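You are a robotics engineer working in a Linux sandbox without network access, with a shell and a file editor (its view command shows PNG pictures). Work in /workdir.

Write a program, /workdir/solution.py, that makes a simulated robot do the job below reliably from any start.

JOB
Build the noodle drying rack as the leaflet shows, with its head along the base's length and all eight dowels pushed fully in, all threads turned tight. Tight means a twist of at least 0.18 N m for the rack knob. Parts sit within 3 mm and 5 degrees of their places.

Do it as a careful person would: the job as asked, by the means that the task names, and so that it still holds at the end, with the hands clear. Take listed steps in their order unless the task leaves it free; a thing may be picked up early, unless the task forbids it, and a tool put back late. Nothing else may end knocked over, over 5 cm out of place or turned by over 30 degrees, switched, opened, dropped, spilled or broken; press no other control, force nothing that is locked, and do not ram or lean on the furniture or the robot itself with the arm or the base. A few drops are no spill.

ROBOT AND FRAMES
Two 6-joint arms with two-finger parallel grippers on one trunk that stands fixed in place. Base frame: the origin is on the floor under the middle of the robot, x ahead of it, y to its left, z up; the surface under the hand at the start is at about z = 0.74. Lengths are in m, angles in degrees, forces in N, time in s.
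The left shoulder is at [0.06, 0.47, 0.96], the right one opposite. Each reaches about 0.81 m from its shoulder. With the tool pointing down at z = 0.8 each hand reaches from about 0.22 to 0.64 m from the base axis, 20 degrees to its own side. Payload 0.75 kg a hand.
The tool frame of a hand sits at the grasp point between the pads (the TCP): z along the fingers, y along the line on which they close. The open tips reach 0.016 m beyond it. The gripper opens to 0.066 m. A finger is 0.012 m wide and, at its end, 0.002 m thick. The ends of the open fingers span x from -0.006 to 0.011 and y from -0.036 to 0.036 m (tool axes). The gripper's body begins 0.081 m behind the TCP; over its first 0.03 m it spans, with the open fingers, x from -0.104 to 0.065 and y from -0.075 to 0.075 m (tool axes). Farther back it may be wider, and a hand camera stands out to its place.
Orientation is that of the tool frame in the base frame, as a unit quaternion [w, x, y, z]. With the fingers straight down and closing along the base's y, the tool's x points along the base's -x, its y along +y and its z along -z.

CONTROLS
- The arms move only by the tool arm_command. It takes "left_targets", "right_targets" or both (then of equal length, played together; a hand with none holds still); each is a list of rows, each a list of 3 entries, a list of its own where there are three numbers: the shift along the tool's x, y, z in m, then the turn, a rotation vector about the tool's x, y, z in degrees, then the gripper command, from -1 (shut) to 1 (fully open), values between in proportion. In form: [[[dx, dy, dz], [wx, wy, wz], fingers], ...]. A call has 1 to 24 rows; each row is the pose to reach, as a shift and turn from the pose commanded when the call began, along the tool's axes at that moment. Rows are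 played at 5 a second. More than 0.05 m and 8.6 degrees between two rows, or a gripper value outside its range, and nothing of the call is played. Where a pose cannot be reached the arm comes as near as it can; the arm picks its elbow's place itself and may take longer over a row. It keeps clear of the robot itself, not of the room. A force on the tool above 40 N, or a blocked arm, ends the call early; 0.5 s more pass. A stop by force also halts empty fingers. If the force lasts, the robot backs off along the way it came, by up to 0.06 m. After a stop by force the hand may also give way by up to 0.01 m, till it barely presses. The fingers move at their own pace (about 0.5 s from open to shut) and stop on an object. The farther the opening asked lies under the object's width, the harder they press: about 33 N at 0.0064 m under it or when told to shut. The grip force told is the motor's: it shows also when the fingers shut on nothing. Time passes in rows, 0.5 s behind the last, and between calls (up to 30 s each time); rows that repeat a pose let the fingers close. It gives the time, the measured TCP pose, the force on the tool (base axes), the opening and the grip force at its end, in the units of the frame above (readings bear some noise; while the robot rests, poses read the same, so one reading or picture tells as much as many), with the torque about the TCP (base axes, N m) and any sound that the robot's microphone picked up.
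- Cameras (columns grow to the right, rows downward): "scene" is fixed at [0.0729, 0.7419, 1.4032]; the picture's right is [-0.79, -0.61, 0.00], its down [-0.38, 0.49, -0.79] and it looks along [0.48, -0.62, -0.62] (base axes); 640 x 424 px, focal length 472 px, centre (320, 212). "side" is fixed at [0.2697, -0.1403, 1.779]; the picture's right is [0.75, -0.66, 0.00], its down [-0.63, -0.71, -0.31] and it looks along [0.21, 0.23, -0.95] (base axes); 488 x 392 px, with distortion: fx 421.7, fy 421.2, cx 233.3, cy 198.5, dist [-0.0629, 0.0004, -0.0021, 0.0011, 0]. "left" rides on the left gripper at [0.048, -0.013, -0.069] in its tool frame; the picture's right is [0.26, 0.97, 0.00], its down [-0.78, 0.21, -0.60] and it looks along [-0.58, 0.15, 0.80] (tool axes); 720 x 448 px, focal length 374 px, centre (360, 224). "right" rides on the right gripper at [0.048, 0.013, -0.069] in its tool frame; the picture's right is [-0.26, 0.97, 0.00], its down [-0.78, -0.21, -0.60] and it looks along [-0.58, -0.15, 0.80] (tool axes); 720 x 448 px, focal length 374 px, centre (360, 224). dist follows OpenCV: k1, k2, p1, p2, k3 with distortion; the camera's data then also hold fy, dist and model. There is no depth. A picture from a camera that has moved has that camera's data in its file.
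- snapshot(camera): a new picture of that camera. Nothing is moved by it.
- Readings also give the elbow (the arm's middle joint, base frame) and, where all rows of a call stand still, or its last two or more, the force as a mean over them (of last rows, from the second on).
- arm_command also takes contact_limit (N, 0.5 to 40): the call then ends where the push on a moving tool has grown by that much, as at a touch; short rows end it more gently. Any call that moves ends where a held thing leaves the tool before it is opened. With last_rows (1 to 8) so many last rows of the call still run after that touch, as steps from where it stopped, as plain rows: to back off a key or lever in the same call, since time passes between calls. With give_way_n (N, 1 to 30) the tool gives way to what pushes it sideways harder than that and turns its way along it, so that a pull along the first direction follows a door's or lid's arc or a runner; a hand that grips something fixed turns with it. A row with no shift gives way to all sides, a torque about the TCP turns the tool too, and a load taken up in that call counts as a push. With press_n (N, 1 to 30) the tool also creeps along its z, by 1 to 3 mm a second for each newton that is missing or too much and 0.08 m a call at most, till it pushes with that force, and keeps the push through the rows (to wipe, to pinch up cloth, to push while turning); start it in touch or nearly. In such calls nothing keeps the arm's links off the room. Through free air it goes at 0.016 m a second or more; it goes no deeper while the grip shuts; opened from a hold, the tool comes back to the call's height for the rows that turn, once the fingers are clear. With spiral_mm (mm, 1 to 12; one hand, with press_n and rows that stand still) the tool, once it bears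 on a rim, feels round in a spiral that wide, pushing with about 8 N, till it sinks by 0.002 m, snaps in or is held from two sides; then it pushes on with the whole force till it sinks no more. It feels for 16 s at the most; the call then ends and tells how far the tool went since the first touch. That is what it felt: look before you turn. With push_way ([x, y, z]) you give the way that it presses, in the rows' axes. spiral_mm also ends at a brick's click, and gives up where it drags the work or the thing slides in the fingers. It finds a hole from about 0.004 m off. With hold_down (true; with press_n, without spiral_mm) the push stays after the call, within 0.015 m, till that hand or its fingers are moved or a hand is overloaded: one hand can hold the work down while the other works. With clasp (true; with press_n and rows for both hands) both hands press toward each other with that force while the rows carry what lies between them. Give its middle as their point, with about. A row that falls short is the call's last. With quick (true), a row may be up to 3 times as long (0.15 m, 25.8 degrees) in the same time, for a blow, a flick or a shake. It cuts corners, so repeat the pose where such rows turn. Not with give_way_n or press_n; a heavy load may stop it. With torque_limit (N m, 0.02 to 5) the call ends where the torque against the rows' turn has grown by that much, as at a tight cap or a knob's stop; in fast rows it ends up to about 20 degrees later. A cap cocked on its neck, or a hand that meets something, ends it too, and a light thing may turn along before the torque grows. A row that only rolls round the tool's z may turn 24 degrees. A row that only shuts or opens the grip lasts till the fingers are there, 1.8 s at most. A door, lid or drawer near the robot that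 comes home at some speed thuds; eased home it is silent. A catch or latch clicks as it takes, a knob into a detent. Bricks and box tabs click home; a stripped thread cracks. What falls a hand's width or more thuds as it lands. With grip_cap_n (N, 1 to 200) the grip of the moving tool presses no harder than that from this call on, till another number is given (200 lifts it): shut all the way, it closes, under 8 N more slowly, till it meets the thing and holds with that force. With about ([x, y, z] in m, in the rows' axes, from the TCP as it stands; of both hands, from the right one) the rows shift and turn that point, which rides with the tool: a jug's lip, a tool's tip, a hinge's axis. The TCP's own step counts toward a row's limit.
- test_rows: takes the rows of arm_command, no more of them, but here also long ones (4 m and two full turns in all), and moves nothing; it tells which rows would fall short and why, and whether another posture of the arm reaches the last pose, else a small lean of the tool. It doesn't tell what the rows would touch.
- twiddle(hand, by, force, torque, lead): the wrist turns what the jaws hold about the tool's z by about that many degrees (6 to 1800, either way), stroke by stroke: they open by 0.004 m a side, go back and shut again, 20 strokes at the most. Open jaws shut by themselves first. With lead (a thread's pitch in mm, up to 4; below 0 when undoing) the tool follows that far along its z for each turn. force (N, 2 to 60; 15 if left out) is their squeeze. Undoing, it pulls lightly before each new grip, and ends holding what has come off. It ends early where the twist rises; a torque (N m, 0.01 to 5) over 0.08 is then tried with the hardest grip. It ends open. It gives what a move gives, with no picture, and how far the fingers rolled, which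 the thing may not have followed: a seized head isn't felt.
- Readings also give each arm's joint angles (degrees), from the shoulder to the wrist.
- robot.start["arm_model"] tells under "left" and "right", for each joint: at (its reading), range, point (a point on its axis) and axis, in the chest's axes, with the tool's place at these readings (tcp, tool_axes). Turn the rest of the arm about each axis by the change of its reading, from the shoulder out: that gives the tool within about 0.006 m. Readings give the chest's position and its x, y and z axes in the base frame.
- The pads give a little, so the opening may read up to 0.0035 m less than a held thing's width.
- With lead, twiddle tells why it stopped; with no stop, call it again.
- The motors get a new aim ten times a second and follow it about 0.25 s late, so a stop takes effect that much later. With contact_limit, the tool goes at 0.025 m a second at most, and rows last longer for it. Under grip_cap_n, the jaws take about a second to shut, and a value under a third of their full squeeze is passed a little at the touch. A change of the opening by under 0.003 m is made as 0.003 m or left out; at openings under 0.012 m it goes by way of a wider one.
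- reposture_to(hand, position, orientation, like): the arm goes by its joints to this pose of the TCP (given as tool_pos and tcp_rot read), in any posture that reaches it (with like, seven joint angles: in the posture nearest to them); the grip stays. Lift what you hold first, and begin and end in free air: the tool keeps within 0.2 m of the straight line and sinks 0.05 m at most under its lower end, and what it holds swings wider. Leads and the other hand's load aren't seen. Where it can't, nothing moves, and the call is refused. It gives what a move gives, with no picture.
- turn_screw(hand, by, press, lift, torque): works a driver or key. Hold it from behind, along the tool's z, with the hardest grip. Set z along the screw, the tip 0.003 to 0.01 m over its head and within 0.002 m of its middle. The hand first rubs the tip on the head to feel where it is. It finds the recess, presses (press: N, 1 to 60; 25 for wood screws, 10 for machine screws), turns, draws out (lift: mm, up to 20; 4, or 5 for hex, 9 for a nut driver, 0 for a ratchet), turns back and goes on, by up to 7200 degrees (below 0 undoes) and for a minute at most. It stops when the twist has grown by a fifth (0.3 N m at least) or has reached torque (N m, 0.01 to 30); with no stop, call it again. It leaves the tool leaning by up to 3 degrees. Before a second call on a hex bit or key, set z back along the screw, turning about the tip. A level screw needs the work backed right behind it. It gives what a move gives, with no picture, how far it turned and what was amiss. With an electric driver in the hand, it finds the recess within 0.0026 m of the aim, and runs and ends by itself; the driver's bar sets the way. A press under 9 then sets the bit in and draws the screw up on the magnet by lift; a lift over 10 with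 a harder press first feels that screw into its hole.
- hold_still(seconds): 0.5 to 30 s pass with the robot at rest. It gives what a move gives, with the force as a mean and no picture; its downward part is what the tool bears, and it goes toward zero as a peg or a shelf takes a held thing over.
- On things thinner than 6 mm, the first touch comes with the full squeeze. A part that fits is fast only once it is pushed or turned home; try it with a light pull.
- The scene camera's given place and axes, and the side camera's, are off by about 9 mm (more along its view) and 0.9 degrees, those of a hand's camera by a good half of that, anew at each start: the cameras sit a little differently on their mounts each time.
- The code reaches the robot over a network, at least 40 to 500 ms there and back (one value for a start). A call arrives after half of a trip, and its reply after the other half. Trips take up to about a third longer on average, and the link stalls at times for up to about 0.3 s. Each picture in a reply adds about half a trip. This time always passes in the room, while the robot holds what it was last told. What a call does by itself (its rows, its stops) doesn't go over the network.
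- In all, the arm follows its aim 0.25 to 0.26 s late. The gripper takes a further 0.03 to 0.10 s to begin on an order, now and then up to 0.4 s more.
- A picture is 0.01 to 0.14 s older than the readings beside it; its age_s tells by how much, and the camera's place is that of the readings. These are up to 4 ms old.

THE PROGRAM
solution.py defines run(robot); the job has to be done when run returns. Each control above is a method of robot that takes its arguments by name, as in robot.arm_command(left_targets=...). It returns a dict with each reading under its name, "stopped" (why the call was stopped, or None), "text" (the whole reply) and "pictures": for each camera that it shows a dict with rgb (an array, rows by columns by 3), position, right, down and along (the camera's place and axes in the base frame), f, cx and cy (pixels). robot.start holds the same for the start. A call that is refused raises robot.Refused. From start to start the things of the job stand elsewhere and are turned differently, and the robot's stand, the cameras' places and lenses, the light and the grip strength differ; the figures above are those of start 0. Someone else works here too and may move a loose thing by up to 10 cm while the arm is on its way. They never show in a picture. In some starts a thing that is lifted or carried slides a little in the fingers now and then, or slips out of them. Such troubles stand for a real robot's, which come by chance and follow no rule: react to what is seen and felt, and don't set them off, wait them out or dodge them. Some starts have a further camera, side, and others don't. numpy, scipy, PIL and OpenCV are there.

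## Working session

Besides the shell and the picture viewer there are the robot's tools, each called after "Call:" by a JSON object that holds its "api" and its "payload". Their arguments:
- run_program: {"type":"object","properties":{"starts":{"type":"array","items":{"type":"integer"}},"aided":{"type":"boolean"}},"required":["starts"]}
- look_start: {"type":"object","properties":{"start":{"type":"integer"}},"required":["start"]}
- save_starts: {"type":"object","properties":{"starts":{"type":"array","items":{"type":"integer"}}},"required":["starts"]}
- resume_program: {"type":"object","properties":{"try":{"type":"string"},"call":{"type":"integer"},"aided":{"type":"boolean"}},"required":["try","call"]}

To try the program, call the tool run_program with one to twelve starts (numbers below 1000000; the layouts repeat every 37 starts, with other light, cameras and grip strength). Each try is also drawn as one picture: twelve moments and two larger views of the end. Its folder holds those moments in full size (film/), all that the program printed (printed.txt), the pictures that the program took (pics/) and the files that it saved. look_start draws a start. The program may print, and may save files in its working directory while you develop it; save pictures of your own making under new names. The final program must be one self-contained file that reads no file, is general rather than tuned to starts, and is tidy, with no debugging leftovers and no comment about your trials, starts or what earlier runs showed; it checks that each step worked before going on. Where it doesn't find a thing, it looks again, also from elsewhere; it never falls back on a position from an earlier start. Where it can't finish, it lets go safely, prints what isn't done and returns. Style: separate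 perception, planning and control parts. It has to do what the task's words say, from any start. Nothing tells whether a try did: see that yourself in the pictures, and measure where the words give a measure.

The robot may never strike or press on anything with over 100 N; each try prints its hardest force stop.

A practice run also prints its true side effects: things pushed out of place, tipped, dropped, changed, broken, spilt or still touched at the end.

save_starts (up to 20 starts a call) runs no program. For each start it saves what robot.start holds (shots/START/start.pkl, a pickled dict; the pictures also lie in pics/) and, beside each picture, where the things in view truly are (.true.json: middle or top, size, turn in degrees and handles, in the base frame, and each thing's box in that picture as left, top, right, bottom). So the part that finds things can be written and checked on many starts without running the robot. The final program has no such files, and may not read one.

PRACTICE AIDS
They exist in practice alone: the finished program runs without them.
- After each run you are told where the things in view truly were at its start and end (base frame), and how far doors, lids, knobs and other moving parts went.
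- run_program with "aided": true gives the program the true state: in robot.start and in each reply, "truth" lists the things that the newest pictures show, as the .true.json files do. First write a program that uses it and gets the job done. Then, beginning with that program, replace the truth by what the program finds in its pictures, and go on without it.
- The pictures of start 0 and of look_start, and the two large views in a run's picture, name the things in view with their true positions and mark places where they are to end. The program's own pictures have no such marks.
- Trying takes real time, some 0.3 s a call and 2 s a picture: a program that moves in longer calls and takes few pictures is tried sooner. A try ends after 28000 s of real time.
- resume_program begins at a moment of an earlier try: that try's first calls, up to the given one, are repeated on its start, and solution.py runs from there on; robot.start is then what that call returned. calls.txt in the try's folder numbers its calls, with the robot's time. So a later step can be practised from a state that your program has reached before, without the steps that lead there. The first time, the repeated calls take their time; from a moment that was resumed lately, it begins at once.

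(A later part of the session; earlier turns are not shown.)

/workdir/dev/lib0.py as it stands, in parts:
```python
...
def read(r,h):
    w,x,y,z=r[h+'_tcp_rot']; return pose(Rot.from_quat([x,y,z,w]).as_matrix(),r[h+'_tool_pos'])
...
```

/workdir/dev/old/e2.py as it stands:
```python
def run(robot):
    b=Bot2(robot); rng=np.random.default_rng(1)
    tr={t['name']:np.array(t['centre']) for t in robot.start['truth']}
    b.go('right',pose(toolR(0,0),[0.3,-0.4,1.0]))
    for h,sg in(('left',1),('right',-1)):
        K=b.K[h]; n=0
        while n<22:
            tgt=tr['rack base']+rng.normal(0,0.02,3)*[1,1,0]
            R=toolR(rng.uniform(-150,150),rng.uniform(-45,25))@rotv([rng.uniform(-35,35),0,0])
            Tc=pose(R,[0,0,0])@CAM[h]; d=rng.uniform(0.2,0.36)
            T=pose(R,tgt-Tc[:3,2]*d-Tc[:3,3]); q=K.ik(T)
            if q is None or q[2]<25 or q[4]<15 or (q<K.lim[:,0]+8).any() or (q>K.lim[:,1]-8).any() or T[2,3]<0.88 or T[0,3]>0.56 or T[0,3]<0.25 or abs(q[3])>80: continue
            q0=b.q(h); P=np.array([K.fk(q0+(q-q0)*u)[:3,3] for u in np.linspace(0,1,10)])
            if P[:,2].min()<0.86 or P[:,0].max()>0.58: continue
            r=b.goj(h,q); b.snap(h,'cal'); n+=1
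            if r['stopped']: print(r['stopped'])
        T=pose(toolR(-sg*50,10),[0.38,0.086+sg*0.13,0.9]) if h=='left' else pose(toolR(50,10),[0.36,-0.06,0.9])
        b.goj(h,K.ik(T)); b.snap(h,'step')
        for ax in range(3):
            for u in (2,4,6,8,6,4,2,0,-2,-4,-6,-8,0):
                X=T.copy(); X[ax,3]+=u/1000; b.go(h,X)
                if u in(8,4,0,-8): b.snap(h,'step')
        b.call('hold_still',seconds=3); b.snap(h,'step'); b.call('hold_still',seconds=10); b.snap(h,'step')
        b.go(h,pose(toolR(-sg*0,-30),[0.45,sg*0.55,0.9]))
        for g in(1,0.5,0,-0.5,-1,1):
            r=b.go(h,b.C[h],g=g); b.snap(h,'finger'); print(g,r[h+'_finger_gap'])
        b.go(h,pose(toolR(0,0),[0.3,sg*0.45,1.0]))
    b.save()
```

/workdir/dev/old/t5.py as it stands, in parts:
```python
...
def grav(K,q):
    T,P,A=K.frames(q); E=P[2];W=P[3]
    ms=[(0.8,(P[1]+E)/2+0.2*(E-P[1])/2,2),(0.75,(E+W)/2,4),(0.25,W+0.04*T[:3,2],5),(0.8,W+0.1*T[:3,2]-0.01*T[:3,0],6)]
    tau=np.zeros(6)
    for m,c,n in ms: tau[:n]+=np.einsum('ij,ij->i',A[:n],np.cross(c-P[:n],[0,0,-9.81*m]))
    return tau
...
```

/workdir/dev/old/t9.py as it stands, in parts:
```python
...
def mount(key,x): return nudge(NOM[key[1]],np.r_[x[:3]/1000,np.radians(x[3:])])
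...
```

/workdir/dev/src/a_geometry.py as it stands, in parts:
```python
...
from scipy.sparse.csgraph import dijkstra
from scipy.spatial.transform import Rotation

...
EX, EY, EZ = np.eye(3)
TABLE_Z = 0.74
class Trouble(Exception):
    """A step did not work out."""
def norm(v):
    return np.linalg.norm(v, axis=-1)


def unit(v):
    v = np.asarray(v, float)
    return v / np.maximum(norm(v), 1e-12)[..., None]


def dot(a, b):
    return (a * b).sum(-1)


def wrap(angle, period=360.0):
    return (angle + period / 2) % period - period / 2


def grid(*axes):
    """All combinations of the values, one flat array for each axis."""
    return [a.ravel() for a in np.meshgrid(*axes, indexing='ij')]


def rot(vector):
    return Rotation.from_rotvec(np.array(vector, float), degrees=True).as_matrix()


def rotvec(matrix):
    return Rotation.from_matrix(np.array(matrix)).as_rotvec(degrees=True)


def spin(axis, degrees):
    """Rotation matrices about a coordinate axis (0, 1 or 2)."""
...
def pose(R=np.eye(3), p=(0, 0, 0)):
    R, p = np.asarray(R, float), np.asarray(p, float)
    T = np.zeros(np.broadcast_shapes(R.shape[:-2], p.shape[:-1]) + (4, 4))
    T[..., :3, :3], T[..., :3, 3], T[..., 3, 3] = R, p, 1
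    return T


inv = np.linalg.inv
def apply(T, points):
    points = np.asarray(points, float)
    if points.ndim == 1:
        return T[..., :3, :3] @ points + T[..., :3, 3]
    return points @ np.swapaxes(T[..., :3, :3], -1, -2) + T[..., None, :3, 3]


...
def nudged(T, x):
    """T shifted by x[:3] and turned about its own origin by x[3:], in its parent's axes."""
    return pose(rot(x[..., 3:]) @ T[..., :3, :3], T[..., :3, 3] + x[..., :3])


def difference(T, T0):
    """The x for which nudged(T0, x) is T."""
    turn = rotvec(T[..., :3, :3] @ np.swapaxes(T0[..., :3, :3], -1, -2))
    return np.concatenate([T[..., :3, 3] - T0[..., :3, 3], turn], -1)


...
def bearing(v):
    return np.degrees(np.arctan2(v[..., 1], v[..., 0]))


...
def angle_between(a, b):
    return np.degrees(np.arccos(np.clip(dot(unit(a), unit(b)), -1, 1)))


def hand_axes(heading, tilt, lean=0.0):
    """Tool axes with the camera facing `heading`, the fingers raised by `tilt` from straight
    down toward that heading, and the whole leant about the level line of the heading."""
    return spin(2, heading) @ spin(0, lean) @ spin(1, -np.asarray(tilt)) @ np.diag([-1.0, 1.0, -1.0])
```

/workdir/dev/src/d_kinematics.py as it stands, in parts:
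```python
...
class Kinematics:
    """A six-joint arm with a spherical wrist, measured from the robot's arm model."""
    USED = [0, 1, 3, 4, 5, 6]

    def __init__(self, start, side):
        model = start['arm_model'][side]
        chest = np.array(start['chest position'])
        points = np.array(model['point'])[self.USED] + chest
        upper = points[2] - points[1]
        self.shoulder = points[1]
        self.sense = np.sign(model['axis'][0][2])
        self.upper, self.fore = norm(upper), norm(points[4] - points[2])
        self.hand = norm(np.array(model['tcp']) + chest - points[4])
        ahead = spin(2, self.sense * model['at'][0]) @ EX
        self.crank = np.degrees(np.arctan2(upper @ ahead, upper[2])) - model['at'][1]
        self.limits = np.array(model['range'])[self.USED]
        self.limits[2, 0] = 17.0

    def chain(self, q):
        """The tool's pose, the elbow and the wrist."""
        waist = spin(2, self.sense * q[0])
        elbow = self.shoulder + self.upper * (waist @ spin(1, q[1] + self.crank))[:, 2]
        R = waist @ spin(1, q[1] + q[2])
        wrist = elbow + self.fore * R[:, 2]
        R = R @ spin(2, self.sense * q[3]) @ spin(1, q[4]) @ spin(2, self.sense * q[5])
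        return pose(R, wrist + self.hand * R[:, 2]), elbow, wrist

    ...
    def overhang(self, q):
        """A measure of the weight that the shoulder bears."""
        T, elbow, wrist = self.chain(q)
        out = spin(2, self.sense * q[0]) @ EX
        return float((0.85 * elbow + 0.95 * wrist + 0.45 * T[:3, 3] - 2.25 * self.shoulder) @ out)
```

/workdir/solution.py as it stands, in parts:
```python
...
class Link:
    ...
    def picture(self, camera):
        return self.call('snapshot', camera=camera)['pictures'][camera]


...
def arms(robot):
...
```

View /workdir/v/m.jpg

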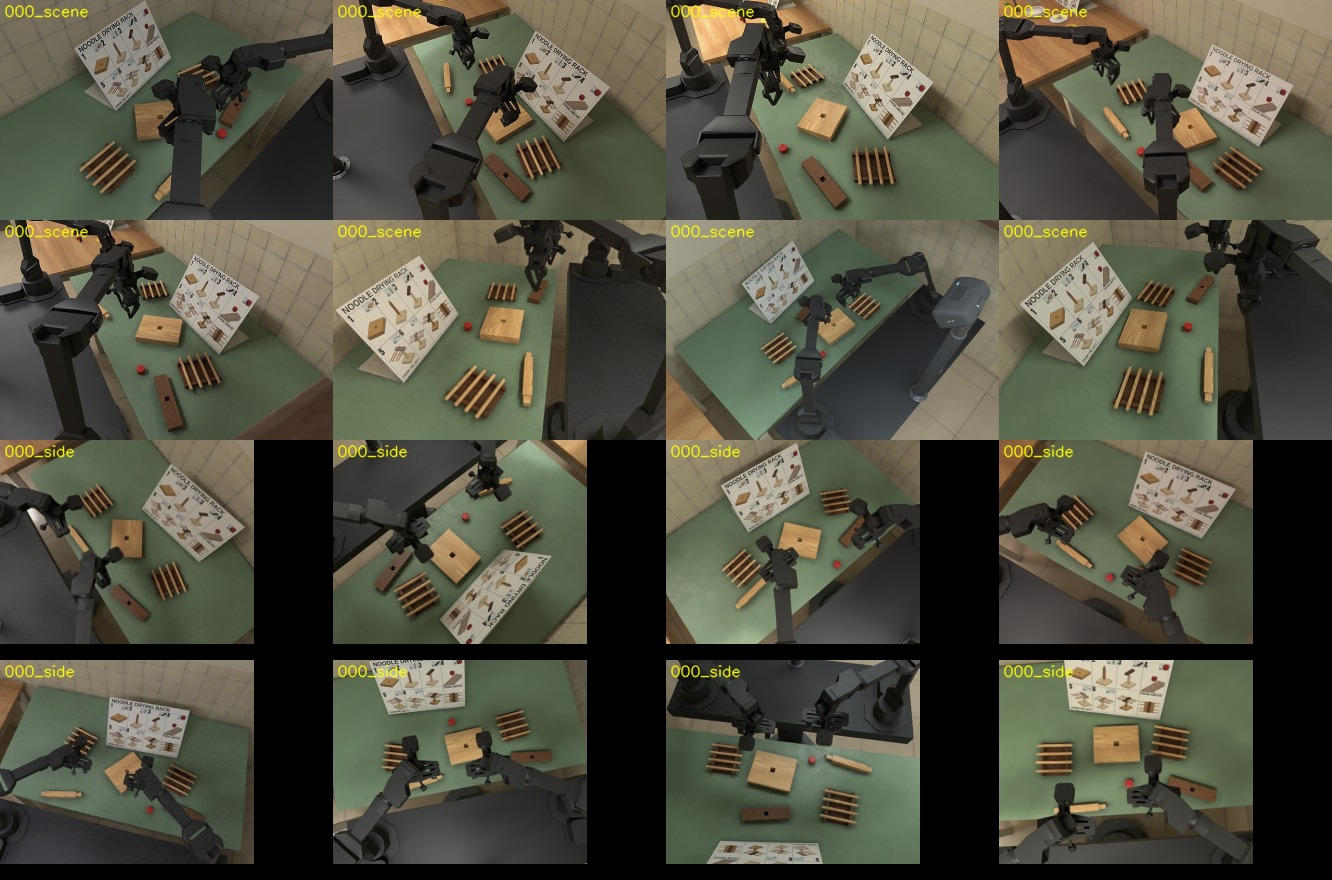

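```bash
cd /workdir/dev && rm src/d_kinematics.py src/f_control.py && sed -i 's/^from scipy.spatial.transform import Rotation/from scipy.spatial import ConvexHull\nfrom scipy.spatial.transform import Rotation/' src/a_geometry.py && cat > src/b_models.py <<'E'
# ================================================================================ models

PINE, WALNUT, RED, DARK, OTHER = range(5)
CORNER, TUBE, MOUTH = range(3)
SIGNS = np.array(list(product((-1, 1), repeat=3)))


def ring(axis, count):
    """Unit vectors around a coordinate axis."""
    return spin(np.abs(axis).argmax(), np.arange(count) * 360 / count) @ np.roll(np.abs(axis), 1)


class Shape:
    """A rigid thing: convex solids, and sample points on the edges that a camera can find.
    An edge sample holds its place, its direction, the normals of its two faces, the radius of
    its rounding, its kind and its material."""

    def __init__(self, name, spacing=0.004):
        self.name, self.spacing = name, spacing
        self.solids, self.boxes, self.edges = [], [], np.zeros((0, 15))

    def solid(self, corners, material):
        corners = np.asarray(corners, float)
        self.solids.append((np.unique(ConvexHull(corners).equations.round(7), axis=0), material))
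        self.boxes.append((corners.min(0), corners.max(0)))
        return self

    def add_edges(self, points, *fields):
        fields = [np.broadcast_to(field, points.shape) for field in fields]
        self.edges = np.vstack([self.edges, np.hstack([points] + fields)])

    def line(self, a, b, *fields):
        count = max(3, int(norm(b - a) / self.spacing))
        self.add_edges(a + np.outer((np.arange(count) + 0.5) / count, b - a), unit(b - a), *fields)

    def box(self, centre, size, material, rounding=0.0, hidden=()):
        """`hidden` lists the faces whose edges are left out."""
        centre, half = np.array(centre, float), np.array(size) / 2
        for k, a, b in product(range(3), (-1, 1), (-1, 1)):
            along, n1, n2 = np.roll(np.eye(3), -k, 0) * [[1], [a], [b]]
            if all(max(n1 @ face, n2 @ face) < 0.5 for face in hidden):
                middle, reach = centre + (n1 + n2) * (half - rounding), along * (half - 0.0015)
                self.line(middle - reach, middle + reach, n1, n2, (rounding, CORNER, material))
        return self.solid(centre + SIGNS * half, material)

    def rod(self, centre, axis, length, radius, material, rounding=0.0, hidden=()):
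        ends = [np.array(centre) + side * axis * length / 2 for side in (-1, 1)]
        if material != OTHER:
            self.line(ends[0] + axis * rounding, ends[1] - axis * rounding, axis, axis, (radius, TUBE, material))
            for end, out in zip(ends, (-axis, axis)):
                if all(out @ face < 0.5 for face in hidden):
                    N = ring(axis, int(12 + 1500 * radius))
                    self.add_edges(end - out * rounding + N * (radius - rounding), np.cross(axis, N), out, N,
                                   (rounding, CORNER, material))
        return self.solid(np.vstack([end + radius * ring(axis, 12) for end in ends]), material)

    def bore(self, centre, axis, radius, material):
        N = ring(axis, 16)
        self.add_edges(centre + N * radius, np.cross(axis, N), axis, -N, (0, MOUTH, material))
        return self

    def mortise(self, centre, axis, side, material):
        for n in ring(axis, 4):
            middle, reach = centre + n * side / 2, np.cross(axis, n) * (side / 2 - 0.001)
            self.line(middle - reach, middle + reach, axis, -n, (0, MOUTH, material))
        return self

    def cast(self, origin, rays):
        """How far each ray runs till it meets the shape, and the material that it meets."""
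        nearest, met = np.full(len(rays), np.inf), np.full(len(rays), -1)
        for planes, material in self.solids:
            slope = rays @ planes[:, :3].T
            t = -(planes[:, :3] @ origin + planes[:, 3]) / np.where(slope == 0, 1e-12, slope)
            enter, leave = np.where(slope < 0, t, -np.inf).max(1), np.where(slope < 0, np.inf, t).min(1)
            hit = (0 < enter) & (enter < np.minimum(leave, nearest))
            nearest[hit], met[hit] = enter[hit], material
        return nearest, met

    def balls(self):
        """Small spheres (x, y, z, radius) that fill the shape."""
        out = []
        for low, high in self.boxes:
            radius = (high - low).min() / 2
            axes = [np.linspace(a + radius, b - radius, int(np.ceil((b - a - 2 * radius) / 0.02 - 0.01)) + 1)
                    for a, b in zip(low, high)]
            out.append(np.column_stack(grid(*axes, [radius * 1.15])))
        return np.vstack(out)


# Each part has its origin in its middle and its length along x; as it lies on the table, z is up.
HOLES_ALONG_HEAD = (0.088, 0.036, -0.036, -0.088)
HEAD_HALF_WIDTH, HOLE_DEPTH = 0.026, 0.024
DOWEL_HALF, DOWEL_RADIUS = 0.08, 0.006
DOWELS_ON_REST = pose(p=[(0, y, 0.013) for y in (-0.057, -0.019, 0.019, 0.057)])

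BASE = Shape('base').box((0, 0, 0.0016), (0.2, 0.16, 0.0308), PINE).mortise(0.017 * EZ, EZ, 0.0228, PINE)
POST = Shape('post', 0.003).box((-0.0085, 0, 0), (0.165, 0.03, 0.03), PINE, 0.001)
POST.box((-0.104, 0, 0), (0.026, 0.022, 0.022), PINE, 0.001, [EX])
POST.box((0.0885, 0, 0), (0.029, 0.018, 0.018), PINE, 0.001, [-EX])
POST.rod((0.11, 0, 0), EX, 0.014, 0.0025, OTHER)
HEAD = Shape('head').box((0, 0, 0), (0.212, 0.052, 0.03), WALNUT)
for face in (-1, 1):
    HEAD.mortise(face * 0.015 * EZ, face * EZ, 0.0184, WALNUT)
    for along in HOLES_ALONG_HEAD:
        HEAD.bore(along * EX + face * HEAD_HALF_WIDTH * EY, face * EY, 0.0061, WALNUT)
KNOB = Shape('knob', 0.002).rod((0, 0, 0.003), EZ, 0.02, 0.0175, RED, 0.002)
KNOB.rod((0, 0, -0.0115), EZ, 0.003, 0.016, RED)
DOWEL = Shape('dowel').rod((0, 0, 0), EX, 2 * DOWEL_HALF, DOWEL_RADIUS, PINE, 0.001)
REST = Shape('dowel rest').box((0, 0, -0.008), (0.12, 0.152, 0.006), WALNUT)
for face in (-1, 1):
    REST.box((face * 0.054, 0, 0.0035), (0.012, 0.152, 0.017), WALNUT, hidden=[-EZ])
LEAFLET = Shape('leaflet')
for height in np.arange(0, 0.265, 0.038):
    LEAFLET.solid(np.array([(0.5 * height, -0.21, height), (0.2, 0.21, height + 0.038)])[
        (SIGNS > 0) * 1, range(3)], OTHER)

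MIDDLE_HEIGHT = {BASE: 0.017, POST: 0.015, HEAD: 0.015, KNOB: 0.013, DOWEL: 0.006, REST: 0.011, LEAFLET: 0.0}
POST_ON_BASE = pose(spin(1, -90), (0, 0, 0.108))
HEAD_ON_POST = pose(spin(1, 90), (0.089, 0, 0))
KNOB_ON_STUD = pose(spin(1, 90), (0.123, 0, 0))

FULL_GAP = 0.066
CAMERA_MOUNT = {'left': pose(rot([-31.161, -23.981, 72.430]), [0.0479, -0.0127, -0.0693]),
                'right': pose(rot([-25.673, -33.408, 100.795]), [0.0479, 0.0127, -0.0693])}


def finger_corners(gap, back):
    """The corners of both fingers' sections, so far back from the tips."""
    xs = (0.0088 + 0.204 * back, -0.001 - 0.363 * back)
    ys = (gap / 2, gap / 2 + 0.002 + 0.428 * back)
    return np.array([[(x, side * y, 0.016 - back) for x in xs for y in ys] for side in (-1, 1)])


def hand_shape(gap):
    """What a hand hides from a camera."""
    hand = Shape('hand').solid((-0.02, 0, -0.14) + SIGNS * (0.085, 0.075, 0.055), DARK)
    for corners in np.hstack([finger_corners(gap, 0), finger_corners(gap, 0.097)]):
        hand.solid(corners, DARK)
    return hand


def hand_balls(gap, side):
    """Spheres (x, y, z, radius) that cover a hand."""
    balls = [(0, 0, z, 0.04) for z in (-0.19, -0.16, -0.125)]
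    balls += [(0, y, -0.102, 0.025) for y in (-0.058, -0.028, 0.028, 0.058)]
    balls += [(-0.045, 0, -0.115, 0.028), (-0.082, 0, -0.105, 0.03),
              (0.053, CAMERA_MOUNT[side][1, 3], -0.079, 0.025)]
    for back in (0.001, 0.009, 0.019, 0.031, 0.045, 0.062, 0.08):
        for corners in finger_corners(gap, back)[:, :3]:
            inward = unit(corners.mean(0) - corners)
            radius = 0.001 + 0.09 * back
            balls += [(*centre, radius) for centre in corners + inward * radius]
    return np.array(balls)


class Thing:
    """A shape at a pose; while an arm holds it, it rides with that arm's tool."""

    def __init__(self, shape, T):
        self.shape, self.name = shape, shape.name
        self.holder, self.local = None, T

    @property
    def T(self):
        return self.local if self.holder is None else self.holder.tool() @ self.local

    @T.setter
    def T(self, T):
        self.local = T if self.holder is None else inv(self.holder.tool()) @ T

    def hand_over(self, holder):
        T = self.T
        self.holder = holder
        self.T = T


E
cat > src/e_planning.py <<'E'
# ================================================================================ planning

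class Kinematics:
    """A six-joint arm with a spherical wrist, measured from the robot's arm model."""
    USED = [0, 1, 3, 4, 5, 6]
    STRAIGHTEST_ELBOW = 19.0

    def __init__(self, start, side):
        model = start['arm_model'][side]
        chest = np.array(start['chest position'])
        points = np.array(model['point'])[self.USED] + chest
        upper = points[2] - points[1]
        self.shoulder = points[1]
        self.sense = np.sign(model['axis'][0][2])
        self.upper, self.fore = norm(upper), norm(points[4] - points[2])
        self.hand = norm(np.array(model['tcp']) + chest - points[4])
        ahead = spin(2, self.sense * model['at'][0]) @ EX
        self.crank = np.degrees(np.arctan2(upper @ ahead, upper[2])) - model['at'][1]
        self.limits = np.array(model['range'], float)[self.USED]
        self.limits[2] = self.STRAIGHTEST_ELBOW, 150.0

    def chain(self, q):
        """The tool's pose, the elbow and the wrist."""
        q = np.moveaxis(np.asarray(q, float), -1, 0)
        waist = spin(2, self.sense * q[0])
        elbow = self.shoulder + self.upper * (waist @ spin(1, q[1] + self.crank))[..., 2]
        R = waist @ spin(1, q[1] + q[2])
        wrist = elbow + self.fore * R[..., 2]
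        R = R @ spin(2, self.sense * q[3]) @ spin(1, q[4]) @ spin(2, self.sense * q[5])
        return pose(R, wrist + self.hand * R[..., 2]), elbow, wrist

    def forward(self, q):
        return self.chain(q)[0]

    def inverse(self, T, near=np.zeros(6)):
        """Joint angles for tool poses, with the wrist turned as `near` has it. For a pose that
        is too far the arm is stretched straight, which lies outside the limits."""
        w = T[..., :3, 3] - self.hand * T[..., :3, 2] - self.shoulder
        cosine = np.clip((dot(w, w) - self.upper ** 2 - self.fore ** 2) / (2 * self.upper * self.fore), -1, 1)
        bend = np.arccos(cosine)
        lift = np.arctan2(norm(w[..., :2]), w[..., 2]) - np.arctan2(
            self.fore * np.sin(bend), self.upper + self.fore * cosine)
        M = np.swapaxes(spin(2, bearing(w)) @ spin(1, np.degrees(lift + bend)), -1, -2) @ T[..., :3, :3]
        twist = wrap(self.sense * bearing(M[..., :2, 2]) - near[3])
        flip = np.abs(twist) > 90
        roll = self.sense * bearing(M[..., 2, :2] * [-1, 1]) + 180 * flip
        return np.stack([self.sense * bearing(w), np.degrees(lift) - self.crank, np.degrees(bend) + self.crank,
                         near[3] + wrap(twist, 180), angle_between(M[..., 2], EZ) * np.where(flip, -1, 1),
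                         near[5] + wrap(roll - near[5])], -1)

    def room(self, q):
        """Degrees left to the nearest joint limit."""
        return np.minimum(q - self.limits[:, 0], self.limits[:, 1] - q).min(-1)

    def strain(self, q):
        """A cost that grows toward a stretched elbow, a straight wrist and the joint limits."""
        room = self.room(q)
        short = [(50 - q[..., 2]) / 15, (22 - np.abs(q[..., 4])) / 10, (15 - room) / 10,
                 (np.abs(q[..., 3]) - 60) / 20, (np.abs(q[..., 5]) - 110) / 50]
        return np.where(room > 2, (np.maximum(short, 0) ** 2).sum(0), np.inf)

    def jacobian(self, q):
        """The TCP's shift and turn (six columns) for a degree of each joint (six rows)."""
        return difference(self.forward(q + 0.01 * np.eye(6)), self.forward(q)) / 0.01

    def overhang(self, q):
        """A measure of the weight that the shoulder bears."""
        T, elbow, wrist = self.chain(q)
        out = spin(2, self.sense * q[0]) @ EX
        return (0.85 * elbow + 0.95 * wrist + 0.45 * T[:3, 3] - 2.25 * self.shoulder) @ out

    def balls(self, q, carried):
        """The centres and radii of spheres that cover the arm and the spheres that its tool carries."""
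        T, elbow, wrist = self.chain(q)
        links = [self.shoulder + (elbow - self.shoulder) * s for s in (0.6, 0.8, 1)]
        links += [elbow + (wrist - elbow) * s for s in (0.17, 0.34, 0.51, 0.68, 0.85)]
        radii = np.r_[[0.065] * 3, [0.045] * 5, carried[:, 3]]
        return np.concatenate([np.stack(links, -2), apply(T, carried[:, :3])], -2), radii


DECK = ((-0.5, -0.7, 0.0), (0.19, 0.7, 0.85))
PILLAR = ((-0.5, -0.2, 0.0), (0.0, 0.2, 2.0))
SIDE_BOUNDS = [((-1, 0.73, 0), (2, 2, 2)), ((-1, -2, 0), (2, -0.73, 2))]


class Clearance:
    """Tells for joint angles how far an arm, with its load, stays from everything else."""

    def __init__(self, arm, world, gap=None, loaded=True, spare=(), alone=False):
        self.kin = arm.kin
        self.carried = self.cover(arm, world, gap, loaded)
        boxes = [(np.eye(4), box) for box in (DECK, PILLAR, *SIDE_BOUNDS, *world.keep_out)]
        boxes += [(inv(thing.T), box) for thing in world.things
                  if thing.holder is None and thing not in spare for box in thing.shape.boxes]
        self.frames = np.array([frame for frame, _ in boxes])
        corners = np.array([box for _, box in boxes], float)
        self.centres, self.halves = corners.mean(1), (corners[:, 1] - corners[:, 0]) / 2
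        other = world.other(arm)
        self.other = None if alone else other.kin.balls(other.joints(), self.cover(other, world, None, True))

    @staticmethod
    def cover(arm, world, gap, loaded):
        balls = [hand_balls(arm.gap() if gap is None else gap, arm.side)]
        for thing in world.things:
            if loaded and thing.holder is arm:
                load = thing.shape.balls()
                balls.append(np.c_[apply(thing.local, load[:, :3]), load[:, 3]])
        return np.vstack(balls)

    def __call__(self, q):
        centres, radii = self.kin.balls(np.atleast_2d(q), self.carried)
        free = centres[..., 2] - TABLE_Z
        points = centres.reshape(-1, 3)
        for frame, centre, half in zip(self.frames, self.centres, self.halves):
            beyond = np.maximum(np.abs(apply(frame, points) - centre) - half, 0)
            free = np.minimum(free, np.sqrt(np.einsum('ij,ij->i', beyond, beyond)).reshape(free.shape))
        if self.other is not None:
            others, sizes = self.other
            squared = dot(points, points)[:, None] - 2 * points @ others.T + dot(others, others)
            apart = (np.sqrt(np.maximum(squared, 0)) - sizes).min(1) - 0.012
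            free = np.minimum(free, apart.reshape(free.shape))
        return (free - radii).min(-1)


def rate(arm, poses, clearance=None, least=0.002, wanted=0.01):
    """A cost for each tool pose; infinite where the arm cannot take it or would touch something."""
    q = arm.kin.inverse(poses.reshape(-1, 4, 4))
    cost = arm.kin.strain(q - arm.offsets)
    usable = np.flatnonzero(np.isfinite(cost)) if clearance else []
    for i in range(0, len(usable), 200):
        k = usable[i:i + 200]
        free = clearance(q[k])
        cost[k] += np.where(free < least, np.inf, 2 * np.maximum(wanted - free, 0) / (wanted - least))
    return cost.reshape(poses.shape[:-2])


SWEEP_PER_DEGREE = np.radians([0.75, 0.75, 0.5, 0.22, 0.28, 0.13])


def plan_route(arm, clearance, goal, wanted=0.025):
    """Corner postures of a free way to the goal, found in a lazily checked road map."""
    start = arm.joints()
    ends = np.minimum(clearance([start, goal]) - 0.003, wanted)

    def free(q):
        near_ends = [end + 0.12 * norm((q - at) * SWEEP_PER_DEGREE) for end, at in zip(ends, (start, goal))]
        return clearance(q) > np.minimum(np.minimum(*near_ends), wanted)

    def passable(a, b):
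        return free(np.linspace(a, b, int(norm((b - a) * SWEEP_PER_DEGREE) / 0.012) + 2)).all()

    if passable(start, goal):
        return [goal]
    random = np.random.default_rng(0)
    for count in (120, 500):
        along = np.clip(random.uniform(-0.3, 1.3, (count, 1)), 0, 1)
        nodes = start + (goal - start) * along + random.uniform(0.1, 1.2, (count, 1)) * random.normal(
            (0, -12, 0, 0, 0, 0), (18, 15, 20, 15, 20, 15), (count, 6))
        nodes = np.vstack([start, goal, nodes[(arm.kin.room(nodes - arm.offsets) > 5) & free(nodes)]])
        lengths = norm((nodes[:, None] - nodes) * SWEEP_PER_DEGREE) + 0.05
        checked = set()
        for _ in range(2 * count):
            before = dijkstra(lengths, indices=1, return_predecessors=True)[1]
            if before[0] < 0:
                break
            way = [0]
            while way[-1] != 1:
                way.append(before[way[-1]])
            for a, b in zip(way, way[1:]):
                if (a, b) not in checked and not passable(nodes[a], nodes[b]):
                    lengths[a, b] = lengths[b, a] = 0
                    break
                checked.add((a, b))
            else:
                return list(nodes[way[1:]])
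    raise Trouble(f'the {arm.side} arm finds no free way')


def view_poses(arm, centre, heading, dip, distance, angle, lean):
    """Tool poses from which the hand's camera sees a point, `angle` off the fingers' direction."""
    R = hand_axes(heading, 90 - dip - angle, lean)
    sight = unit(spin(1, -angle) @ EZ - 8 * arm.mount[1, 3] * EY)
    offset = sight * np.asarray(distance)[..., None] + arm.mount[:3, 3]
    return pose(R, centre - (R @ offset[..., None])[..., 0])


def plan_calibration_views(arm, world, centre, count):
    """Postures that look at a point and differ from one another as much as they can."""
    poses = view_poses(arm, centre, *grid(np.arange(-100, 101, 20), (40, 55, 70, 85), (0.24, 0.3, 0.36),
                                          (18, 26), (-25, 0, 25)))
    poses = poses[rate(arm, poses, Clearance(arm, world), 0.03, 0.04) < 1.5]
    if not len(poses):
        raise Trouble(f'the {arm.side} hand finds no place to look from')
    q = arm.kin.inverse(poses)
    apart = norm((q[:, None] - q) / (0.5, 0.7, 1, 1, 1, 2))
    chosen = [apart.mean(1).argmin()]
    while len(chosen) < count:
        chosen.append(apart[chosen].min(0).argmax())
    order = [chosen.pop(0)]
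    while chosen:
        order.append(chosen.pop(apart[order[-1], chosen].argmin()))
    return q[order]


def park_posture(arm):
    return np.array([arm.kin.sense * np.sign(arm.kin.shoulder[1]) * 8, -25, 105, 0, 85, 0])


E
cat > src/f_control.py <<'E'
# ================================================================================ control

class Stopped(Trouble):
    """The robot ended a move early."""


class Link:
    """Passes calls to the robot and keeps its latest readings."""

    def __init__(self, robot):
        self.robot, self.readings = robot, robot.start

    def call(self, name, **arguments):
        try:
            reply = getattr(self.robot, name)(**arguments)
        except self.robot.Refused as refusal:
            raise Trouble(f'the robot refused {name}: {refusal}') from refusal
        if 'left_tool_pos' in reply:
            self.readings = reply
        return reply

    def picture(self, camera):
        return self.call('snapshot', camera=camera)['pictures'][camera]


class Friction:
    """How far a joint's aim must lead the joint: the middle and half the width of its dead band,
    which a Kalman filter keeps up to date."""

    def __init__(self, kin):
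        self.kin = kin
        self.band = np.zeros((6, 2))
        self.doubt = np.array([np.diag(d) ** 2 for d in zip((0.1, 0.3, 0.3, 0.2, 0.2, 0.2),
                                                            (0.05, 0.2, 0.1, 0.06, 0.06, 0.06))])

    def lead(self, q, way):
        """`way` tells for each joint which way it is to move, from -1 to 1."""
        overhang = self.kin.overhang(q)
        middle = self.band[:, 0] + (0, 0.4 - 1.3 * overhang, 0, 0, 0, 0)
        half = self.band[:, 1] + (0.13, 0.55 + 0.65 * overhang, 0.4, 0.17, 0.2, 0.15)
        return middle + way * half

    def learn(self, way, short, travelled):
        self.doubt[:, 0, 0] += min(0.03 + 0.005 * travelled, 0.2) ** 2
        self.doubt[:, 1, 1] += min(0.005 + 0.001 * travelled, 0.04) ** 2
        seen = np.c_[np.ones(6), way]
        spread = (self.doubt @ seen[..., None])[..., 0]
        noise = np.array([0.06, 0.09, 0.14, 0.15, 0.18, 0.18]) ** 2
        gain = spread * (np.abs(way) / (dot(seen, spread) + noise))[:, None]
        self.band += gain * np.clip(short, -0.7, 0.7)[:, None]
        self.band = np.clip(self.band, (-1.2, -0.3), (1.2, 0.4))
        self.doubt -= gain[:, :, None] * spread[:, None, :]


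class Arm:
    """One arm. Joint angles and poses are the calibrated ones, unless they are called motor
    angles or aims."""

    def __init__(self, link, side):
        self.link, self.side = link, side
        self.kin = Kinematics(link.robot.start, side)
        self.friction = Friction(self.kin)
        self.offsets, self.mount = np.zeros(6), CAMERA_MOUNT[side]
        self.opening, self.aim = FULL_GAP, None

    def reading(self, name):
        return self.link.readings[f'{self.side}_{name}']

    def motors(self):
        told = np.array(self.reading('joint angles'))[Kinematics.USED]
        w, x, y, z = self.reading('tcp_rot')
        fine = self.kin.inverse(pose(Rotation.from_quat([x, y, z, w]).as_matrix(), self.reading('tool_pos')), told)
        return fine if np.abs(fine - told).max() < 1 else told

    def joints(self):
        return self.motors() + self.offsets

    def tool(self):
        return self.kin.forward(self.joints())

    def gap(self):
        return self.reading('finger_gap')

    def solve(self, T, near=None):
        q = self.kin.inverse(T, self.joints() if near is None else near)
        if self.kin.room(q - self.offsets) < -2:
            raise Trouble(f'the {self.side} arm cannot reach a pose that it needs')
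        return q

    def anchor(self):
        """Rows count from the commanded pose, which no reading tells: this sets it."""
        aim = self.motors() + self.friction.lead(self.joints(), 0)
        T = self.kin.forward(aim)
        x, y, z, w = Rotation.from_matrix(T[:3, :3]).as_quat().tolist()
        self.link.call('reposture_to', hand=self.side, position=T[:3, 3].tolist(), orientation=[w, x, y, z],
                       like=np.insert(aim, 2, 0).tolist())
        self.aim = aim

    def spaced(self, aims):
        """The aims, with more between them where a row would be too long."""
        out, last = [], self.aim
        for aim in aims:
            for count in range(1, 200):
                steps = np.linspace(last, aim, count + 1)
                d = difference(self.kin.forward(steps[1:]), self.kin.forward(steps[:-1]))
                only_roll = np.abs(aim - last)[:5].max() < 1e-6
                turn = np.abs(aim - last).max() / count / 22 if only_roll else max(
                    norm(d[:, 3:]).max() / 8, np.abs(aim - last).max() / count / 12)
                if norm(d[:, :3]).max() < 0.042 and turn < 1:
                    break
            out += list(steps[1:])
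            last = aim
        return out

    def rows(self, aims):
        steps = inv(self.kin.forward(self.aim)) @ self.kin.forward(aims)
        fingers = float(np.clip(2 * self.opening / FULL_GAP - 1, -1, 1))
        return [[D[:3, 3].tolist(), rotvec(D[:3, :3]).tolist(), fingers] for D in steps]

    def send(self, aims, **options):
        aims = self.spaced(aims)
        for i in range(0, len(aims), 24):
            part = aims[i:i + 24]
            reply = self.link.call('arm_command', **{f'{self.side}_targets': self.rows(part)}, **options)
            self.aim = part[-1]
            if reply['stopped']:
                self.anchor()
                raise Stopped(f"the {self.side} arm stopped: {reply['stopped']}")

    def follow(self, path, in_touch=False, pause=0):
        """Moves through joint angles, then eases the aim so that the joints rest at the last."""
        before = last = self.joints()
        way, aims = np.zeros(6), []
        for q in path:
            moved = np.abs(q - last) > 0.03
            way, last = np.where(moved, np.sign(q - last), way), np.where(moved, q, last)
            aims += [q - self.offsets + self.friction.lead(q, way)] * (1 + pause)
        eased = path[-1] - self.offsets + self.friction.lead(path[-1], 0.3 * way)
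        self.send(aims + [aims[-1]] * (3 - pause) + [eased])
        short = path[-1] - self.joints()
        if not in_touch and np.abs(short).max() < 2:
            self.friction.learn(way, short, np.abs(path[-1] - before).max())

    def straight(self, T, step=0.02):
        """Joint angles along the straight way to a pose."""
        q, here = self.joints(), self.tool()
        d = difference(T, here)
        count = int(max(norm(d[:3]) / step, norm(d[3:]) / min(6, 300 * step))) + 1
        path = []
        for i in range(count):
            q = self.solve(nudged(here, d * (i + 1) / count), q)
            path.append(q)
        return path

    def glide(self, T, step=0.02, in_touch=False):
        self.follow(self.straight(T, step), in_touch)

    def set_opening(self, opening):
        self.opening = opening
        self.send([self.aim] * 3)


E
cat > devhead.py <<'E'
# ---- development only
import pickle
np.set_printoptions(precision=2,suppress=True,linewidth=200)
LOG=[]
_call=Link.call
def _logged(self,name,**a):
    r=_call(self,name,**a)
    LOG.append((name,a,{k:v for k,v in r.items() if k!='pictures'}))
    return r
Link.call=_logged
def truth(link,name):
    for _,_,r in LOG[::-1]+[(0,0,link.robot.start)]:
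        if 'truth' in r:
            t=[x for x in r['truth'] if x['name']==name]
            if t: return t
def brief(r):
    keep=[l for l in r['text'].split('\n') if not any(l.startswith(k) for k in('t:','left_','right_','chest','left joints','right joints','truth'))]
    return f"t={r.get('t')} stopped={r['stopped']} "+' | '.join(keep)[:400]
E
cat > e1.py <<'E'
class World:
    def __init__(s,arms): s.arms=arms; s.things=[]; s.keep_out=[((0.2,-1,0),(1,1,0.8)),((0.6,-0.35,0),(1,0.5,1.02))]
    def other(s,a): return s.arms[1-s.arms.index(a)]
def run(robot):
    link=Link(robot); arms=[Arm(link,s) for s in('left','right')]; W=World(arms); pics=[]; moves=[]
    def shot(tag,a,cam=None):
        p=link.picture(cam or a.side); pics.append((tag,cam or a.side,p,{k:v for k,v in link.readings.items() if k not in('pictures','truth','text')}))
    def go(a,q):
        a.follow(plan_route(a,Clearance(a,W),q),pause=2); moves.append((a.side,q,a.joints(),a.friction.band.copy())); print(a.side,q.round(0),a.joints()-q)
    for a in arms:
        m=a.motors(); a.anchor(); print('anchor',a.motors()-m,brief(LOG[-1][2]))
    for a in arms: go(a,park_posture(a))
    for c in('scene','side'):
        if c in robot.start['pictures']: shot('fixed',None,c)
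    c=np.array(truth(link,'rack base')[0]['centre'])
    for a in arms:
        s=np.sign(a.kin.shoulder[1])
        for q in plan_calibration_views(a,W,c+[.01,-.01,0],6): go(a,q); shot('cal',a)
        for p in((.4,.3*s,.75),(.56,.28*s,.75)):
            for q in plan_calibration_views(a,W,np.array(p),2): go(a,q); shot('side',a)
        go(a,park_posture(a))
    pickle.dump((LOG,pics,moves,{k:v for k,v in robot.start.items()}),open('log.pkl','wb'))
E
cat > b.sh <<'E'
cd /workdir/dev; cat src/*.py devhead.py $1 > ../solution.py
E
cat > dl.py <<'E'
import pickle,json,glob,time,sys
for _f in sorted(glob.glob('/workdir/dev/src/*.py')): exec(compile(open(_f).read(),_f,'exec'))
np.set_printoptions(precision=3,suppress=True,linewidth=200)
def start(s): return pickle.load(open(f'/workdir/shots/{s}/start.pkl','rb'))
def things(s):
    out={}
    for f in glob.glob(f'/workdir/shots/{s}/pics/*.true.json'):
        for t in json.load(open(f))['things']: out[(t['name'],tuple(t['centre']))]=t
    D={}
    for (n,_),t in out.items(): D.setdefault(n,[]).append(t)
    return D
class FakeRobot:
    class Refused(Exception): pass
    def __init__(s,st): s.start=st
E
sh b.sh e1.py; cat > t1.py <<'E'
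from dl import *
exec(open('e1.py').read().split('def run')[0])
link=Link(FakeRobot(start(1))); arms=[Arm(link,s) for s in('left','right')]; W=World(arms)
for a in arms:
    print(a.motors(),a.reading('joint angles'),a.kin.forward(park_posture(a))[:3,3],Clearance(a,W)(park_posture(a)))
    t=time.time(); Q=plan_calibration_views(a,W,np.array([.5,0,.757]),6); print(Q.round(0),time.time()-t)
    t=time.time(); print([len(plan_route(a,Clearance(a,W),q)) for q in Q],time.time()-t)
    q=np.random.uniform([-60,-30,30,-170,-100,-170],[60,60,120,170,100,170],(5,6)); print(np.abs([a.kin.inverse(a.kin.forward(x),x)-x for x in q]).max())
E
python3 t1.py
```

```text
[50.531  9.335 83.126  0.151 88.257 50.526] [50.5, 9.4, 0.0, 83.1, 0.1, 88.3, 50.5] [0.332 0.508 1.116] [0.143]
[[  39.   23.   87.   25.   55.    9.]
 [  33.   36.   51.   32.   87.   48.]
 [  33.   39.   45.    8.   92.  -66.]
 [  24.    8.  116.   50.   34. -120.]
 [  46.    1.  125.  -15.   21.  -27.]
 [  68.    8.  111.  -41.   33.  105.]] 0.02281355857849121
[1, 1, 1, 1, 1, 1] 0.014122962951660156
5.684341886080802e-14
[54.206 27.925 68.785  0.13  84.09  54.078] [54.2, 28.0, 0.0, 68.7, 0.2, 84.2, 54.0] [ 0.332 -0.508  1.116] [0.143]
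[[  51.   27.   74.   -4.   62.   13.]
 [  31.   37.   49.   16.   88.  -69.]
 [  24.    8.  116.   50.   34. -120.]
 [  46.    1.  125.  -15.   21.  -27.]
 [  68.    8.  111.  -41.   33.  105.]
 [  56.   40.   64.  -20.   55.  162.]] 0.013656854629516602
[1, 1, 1, 1, 1, 1] 0.013846874237060547
5.684341886080802e-14
```

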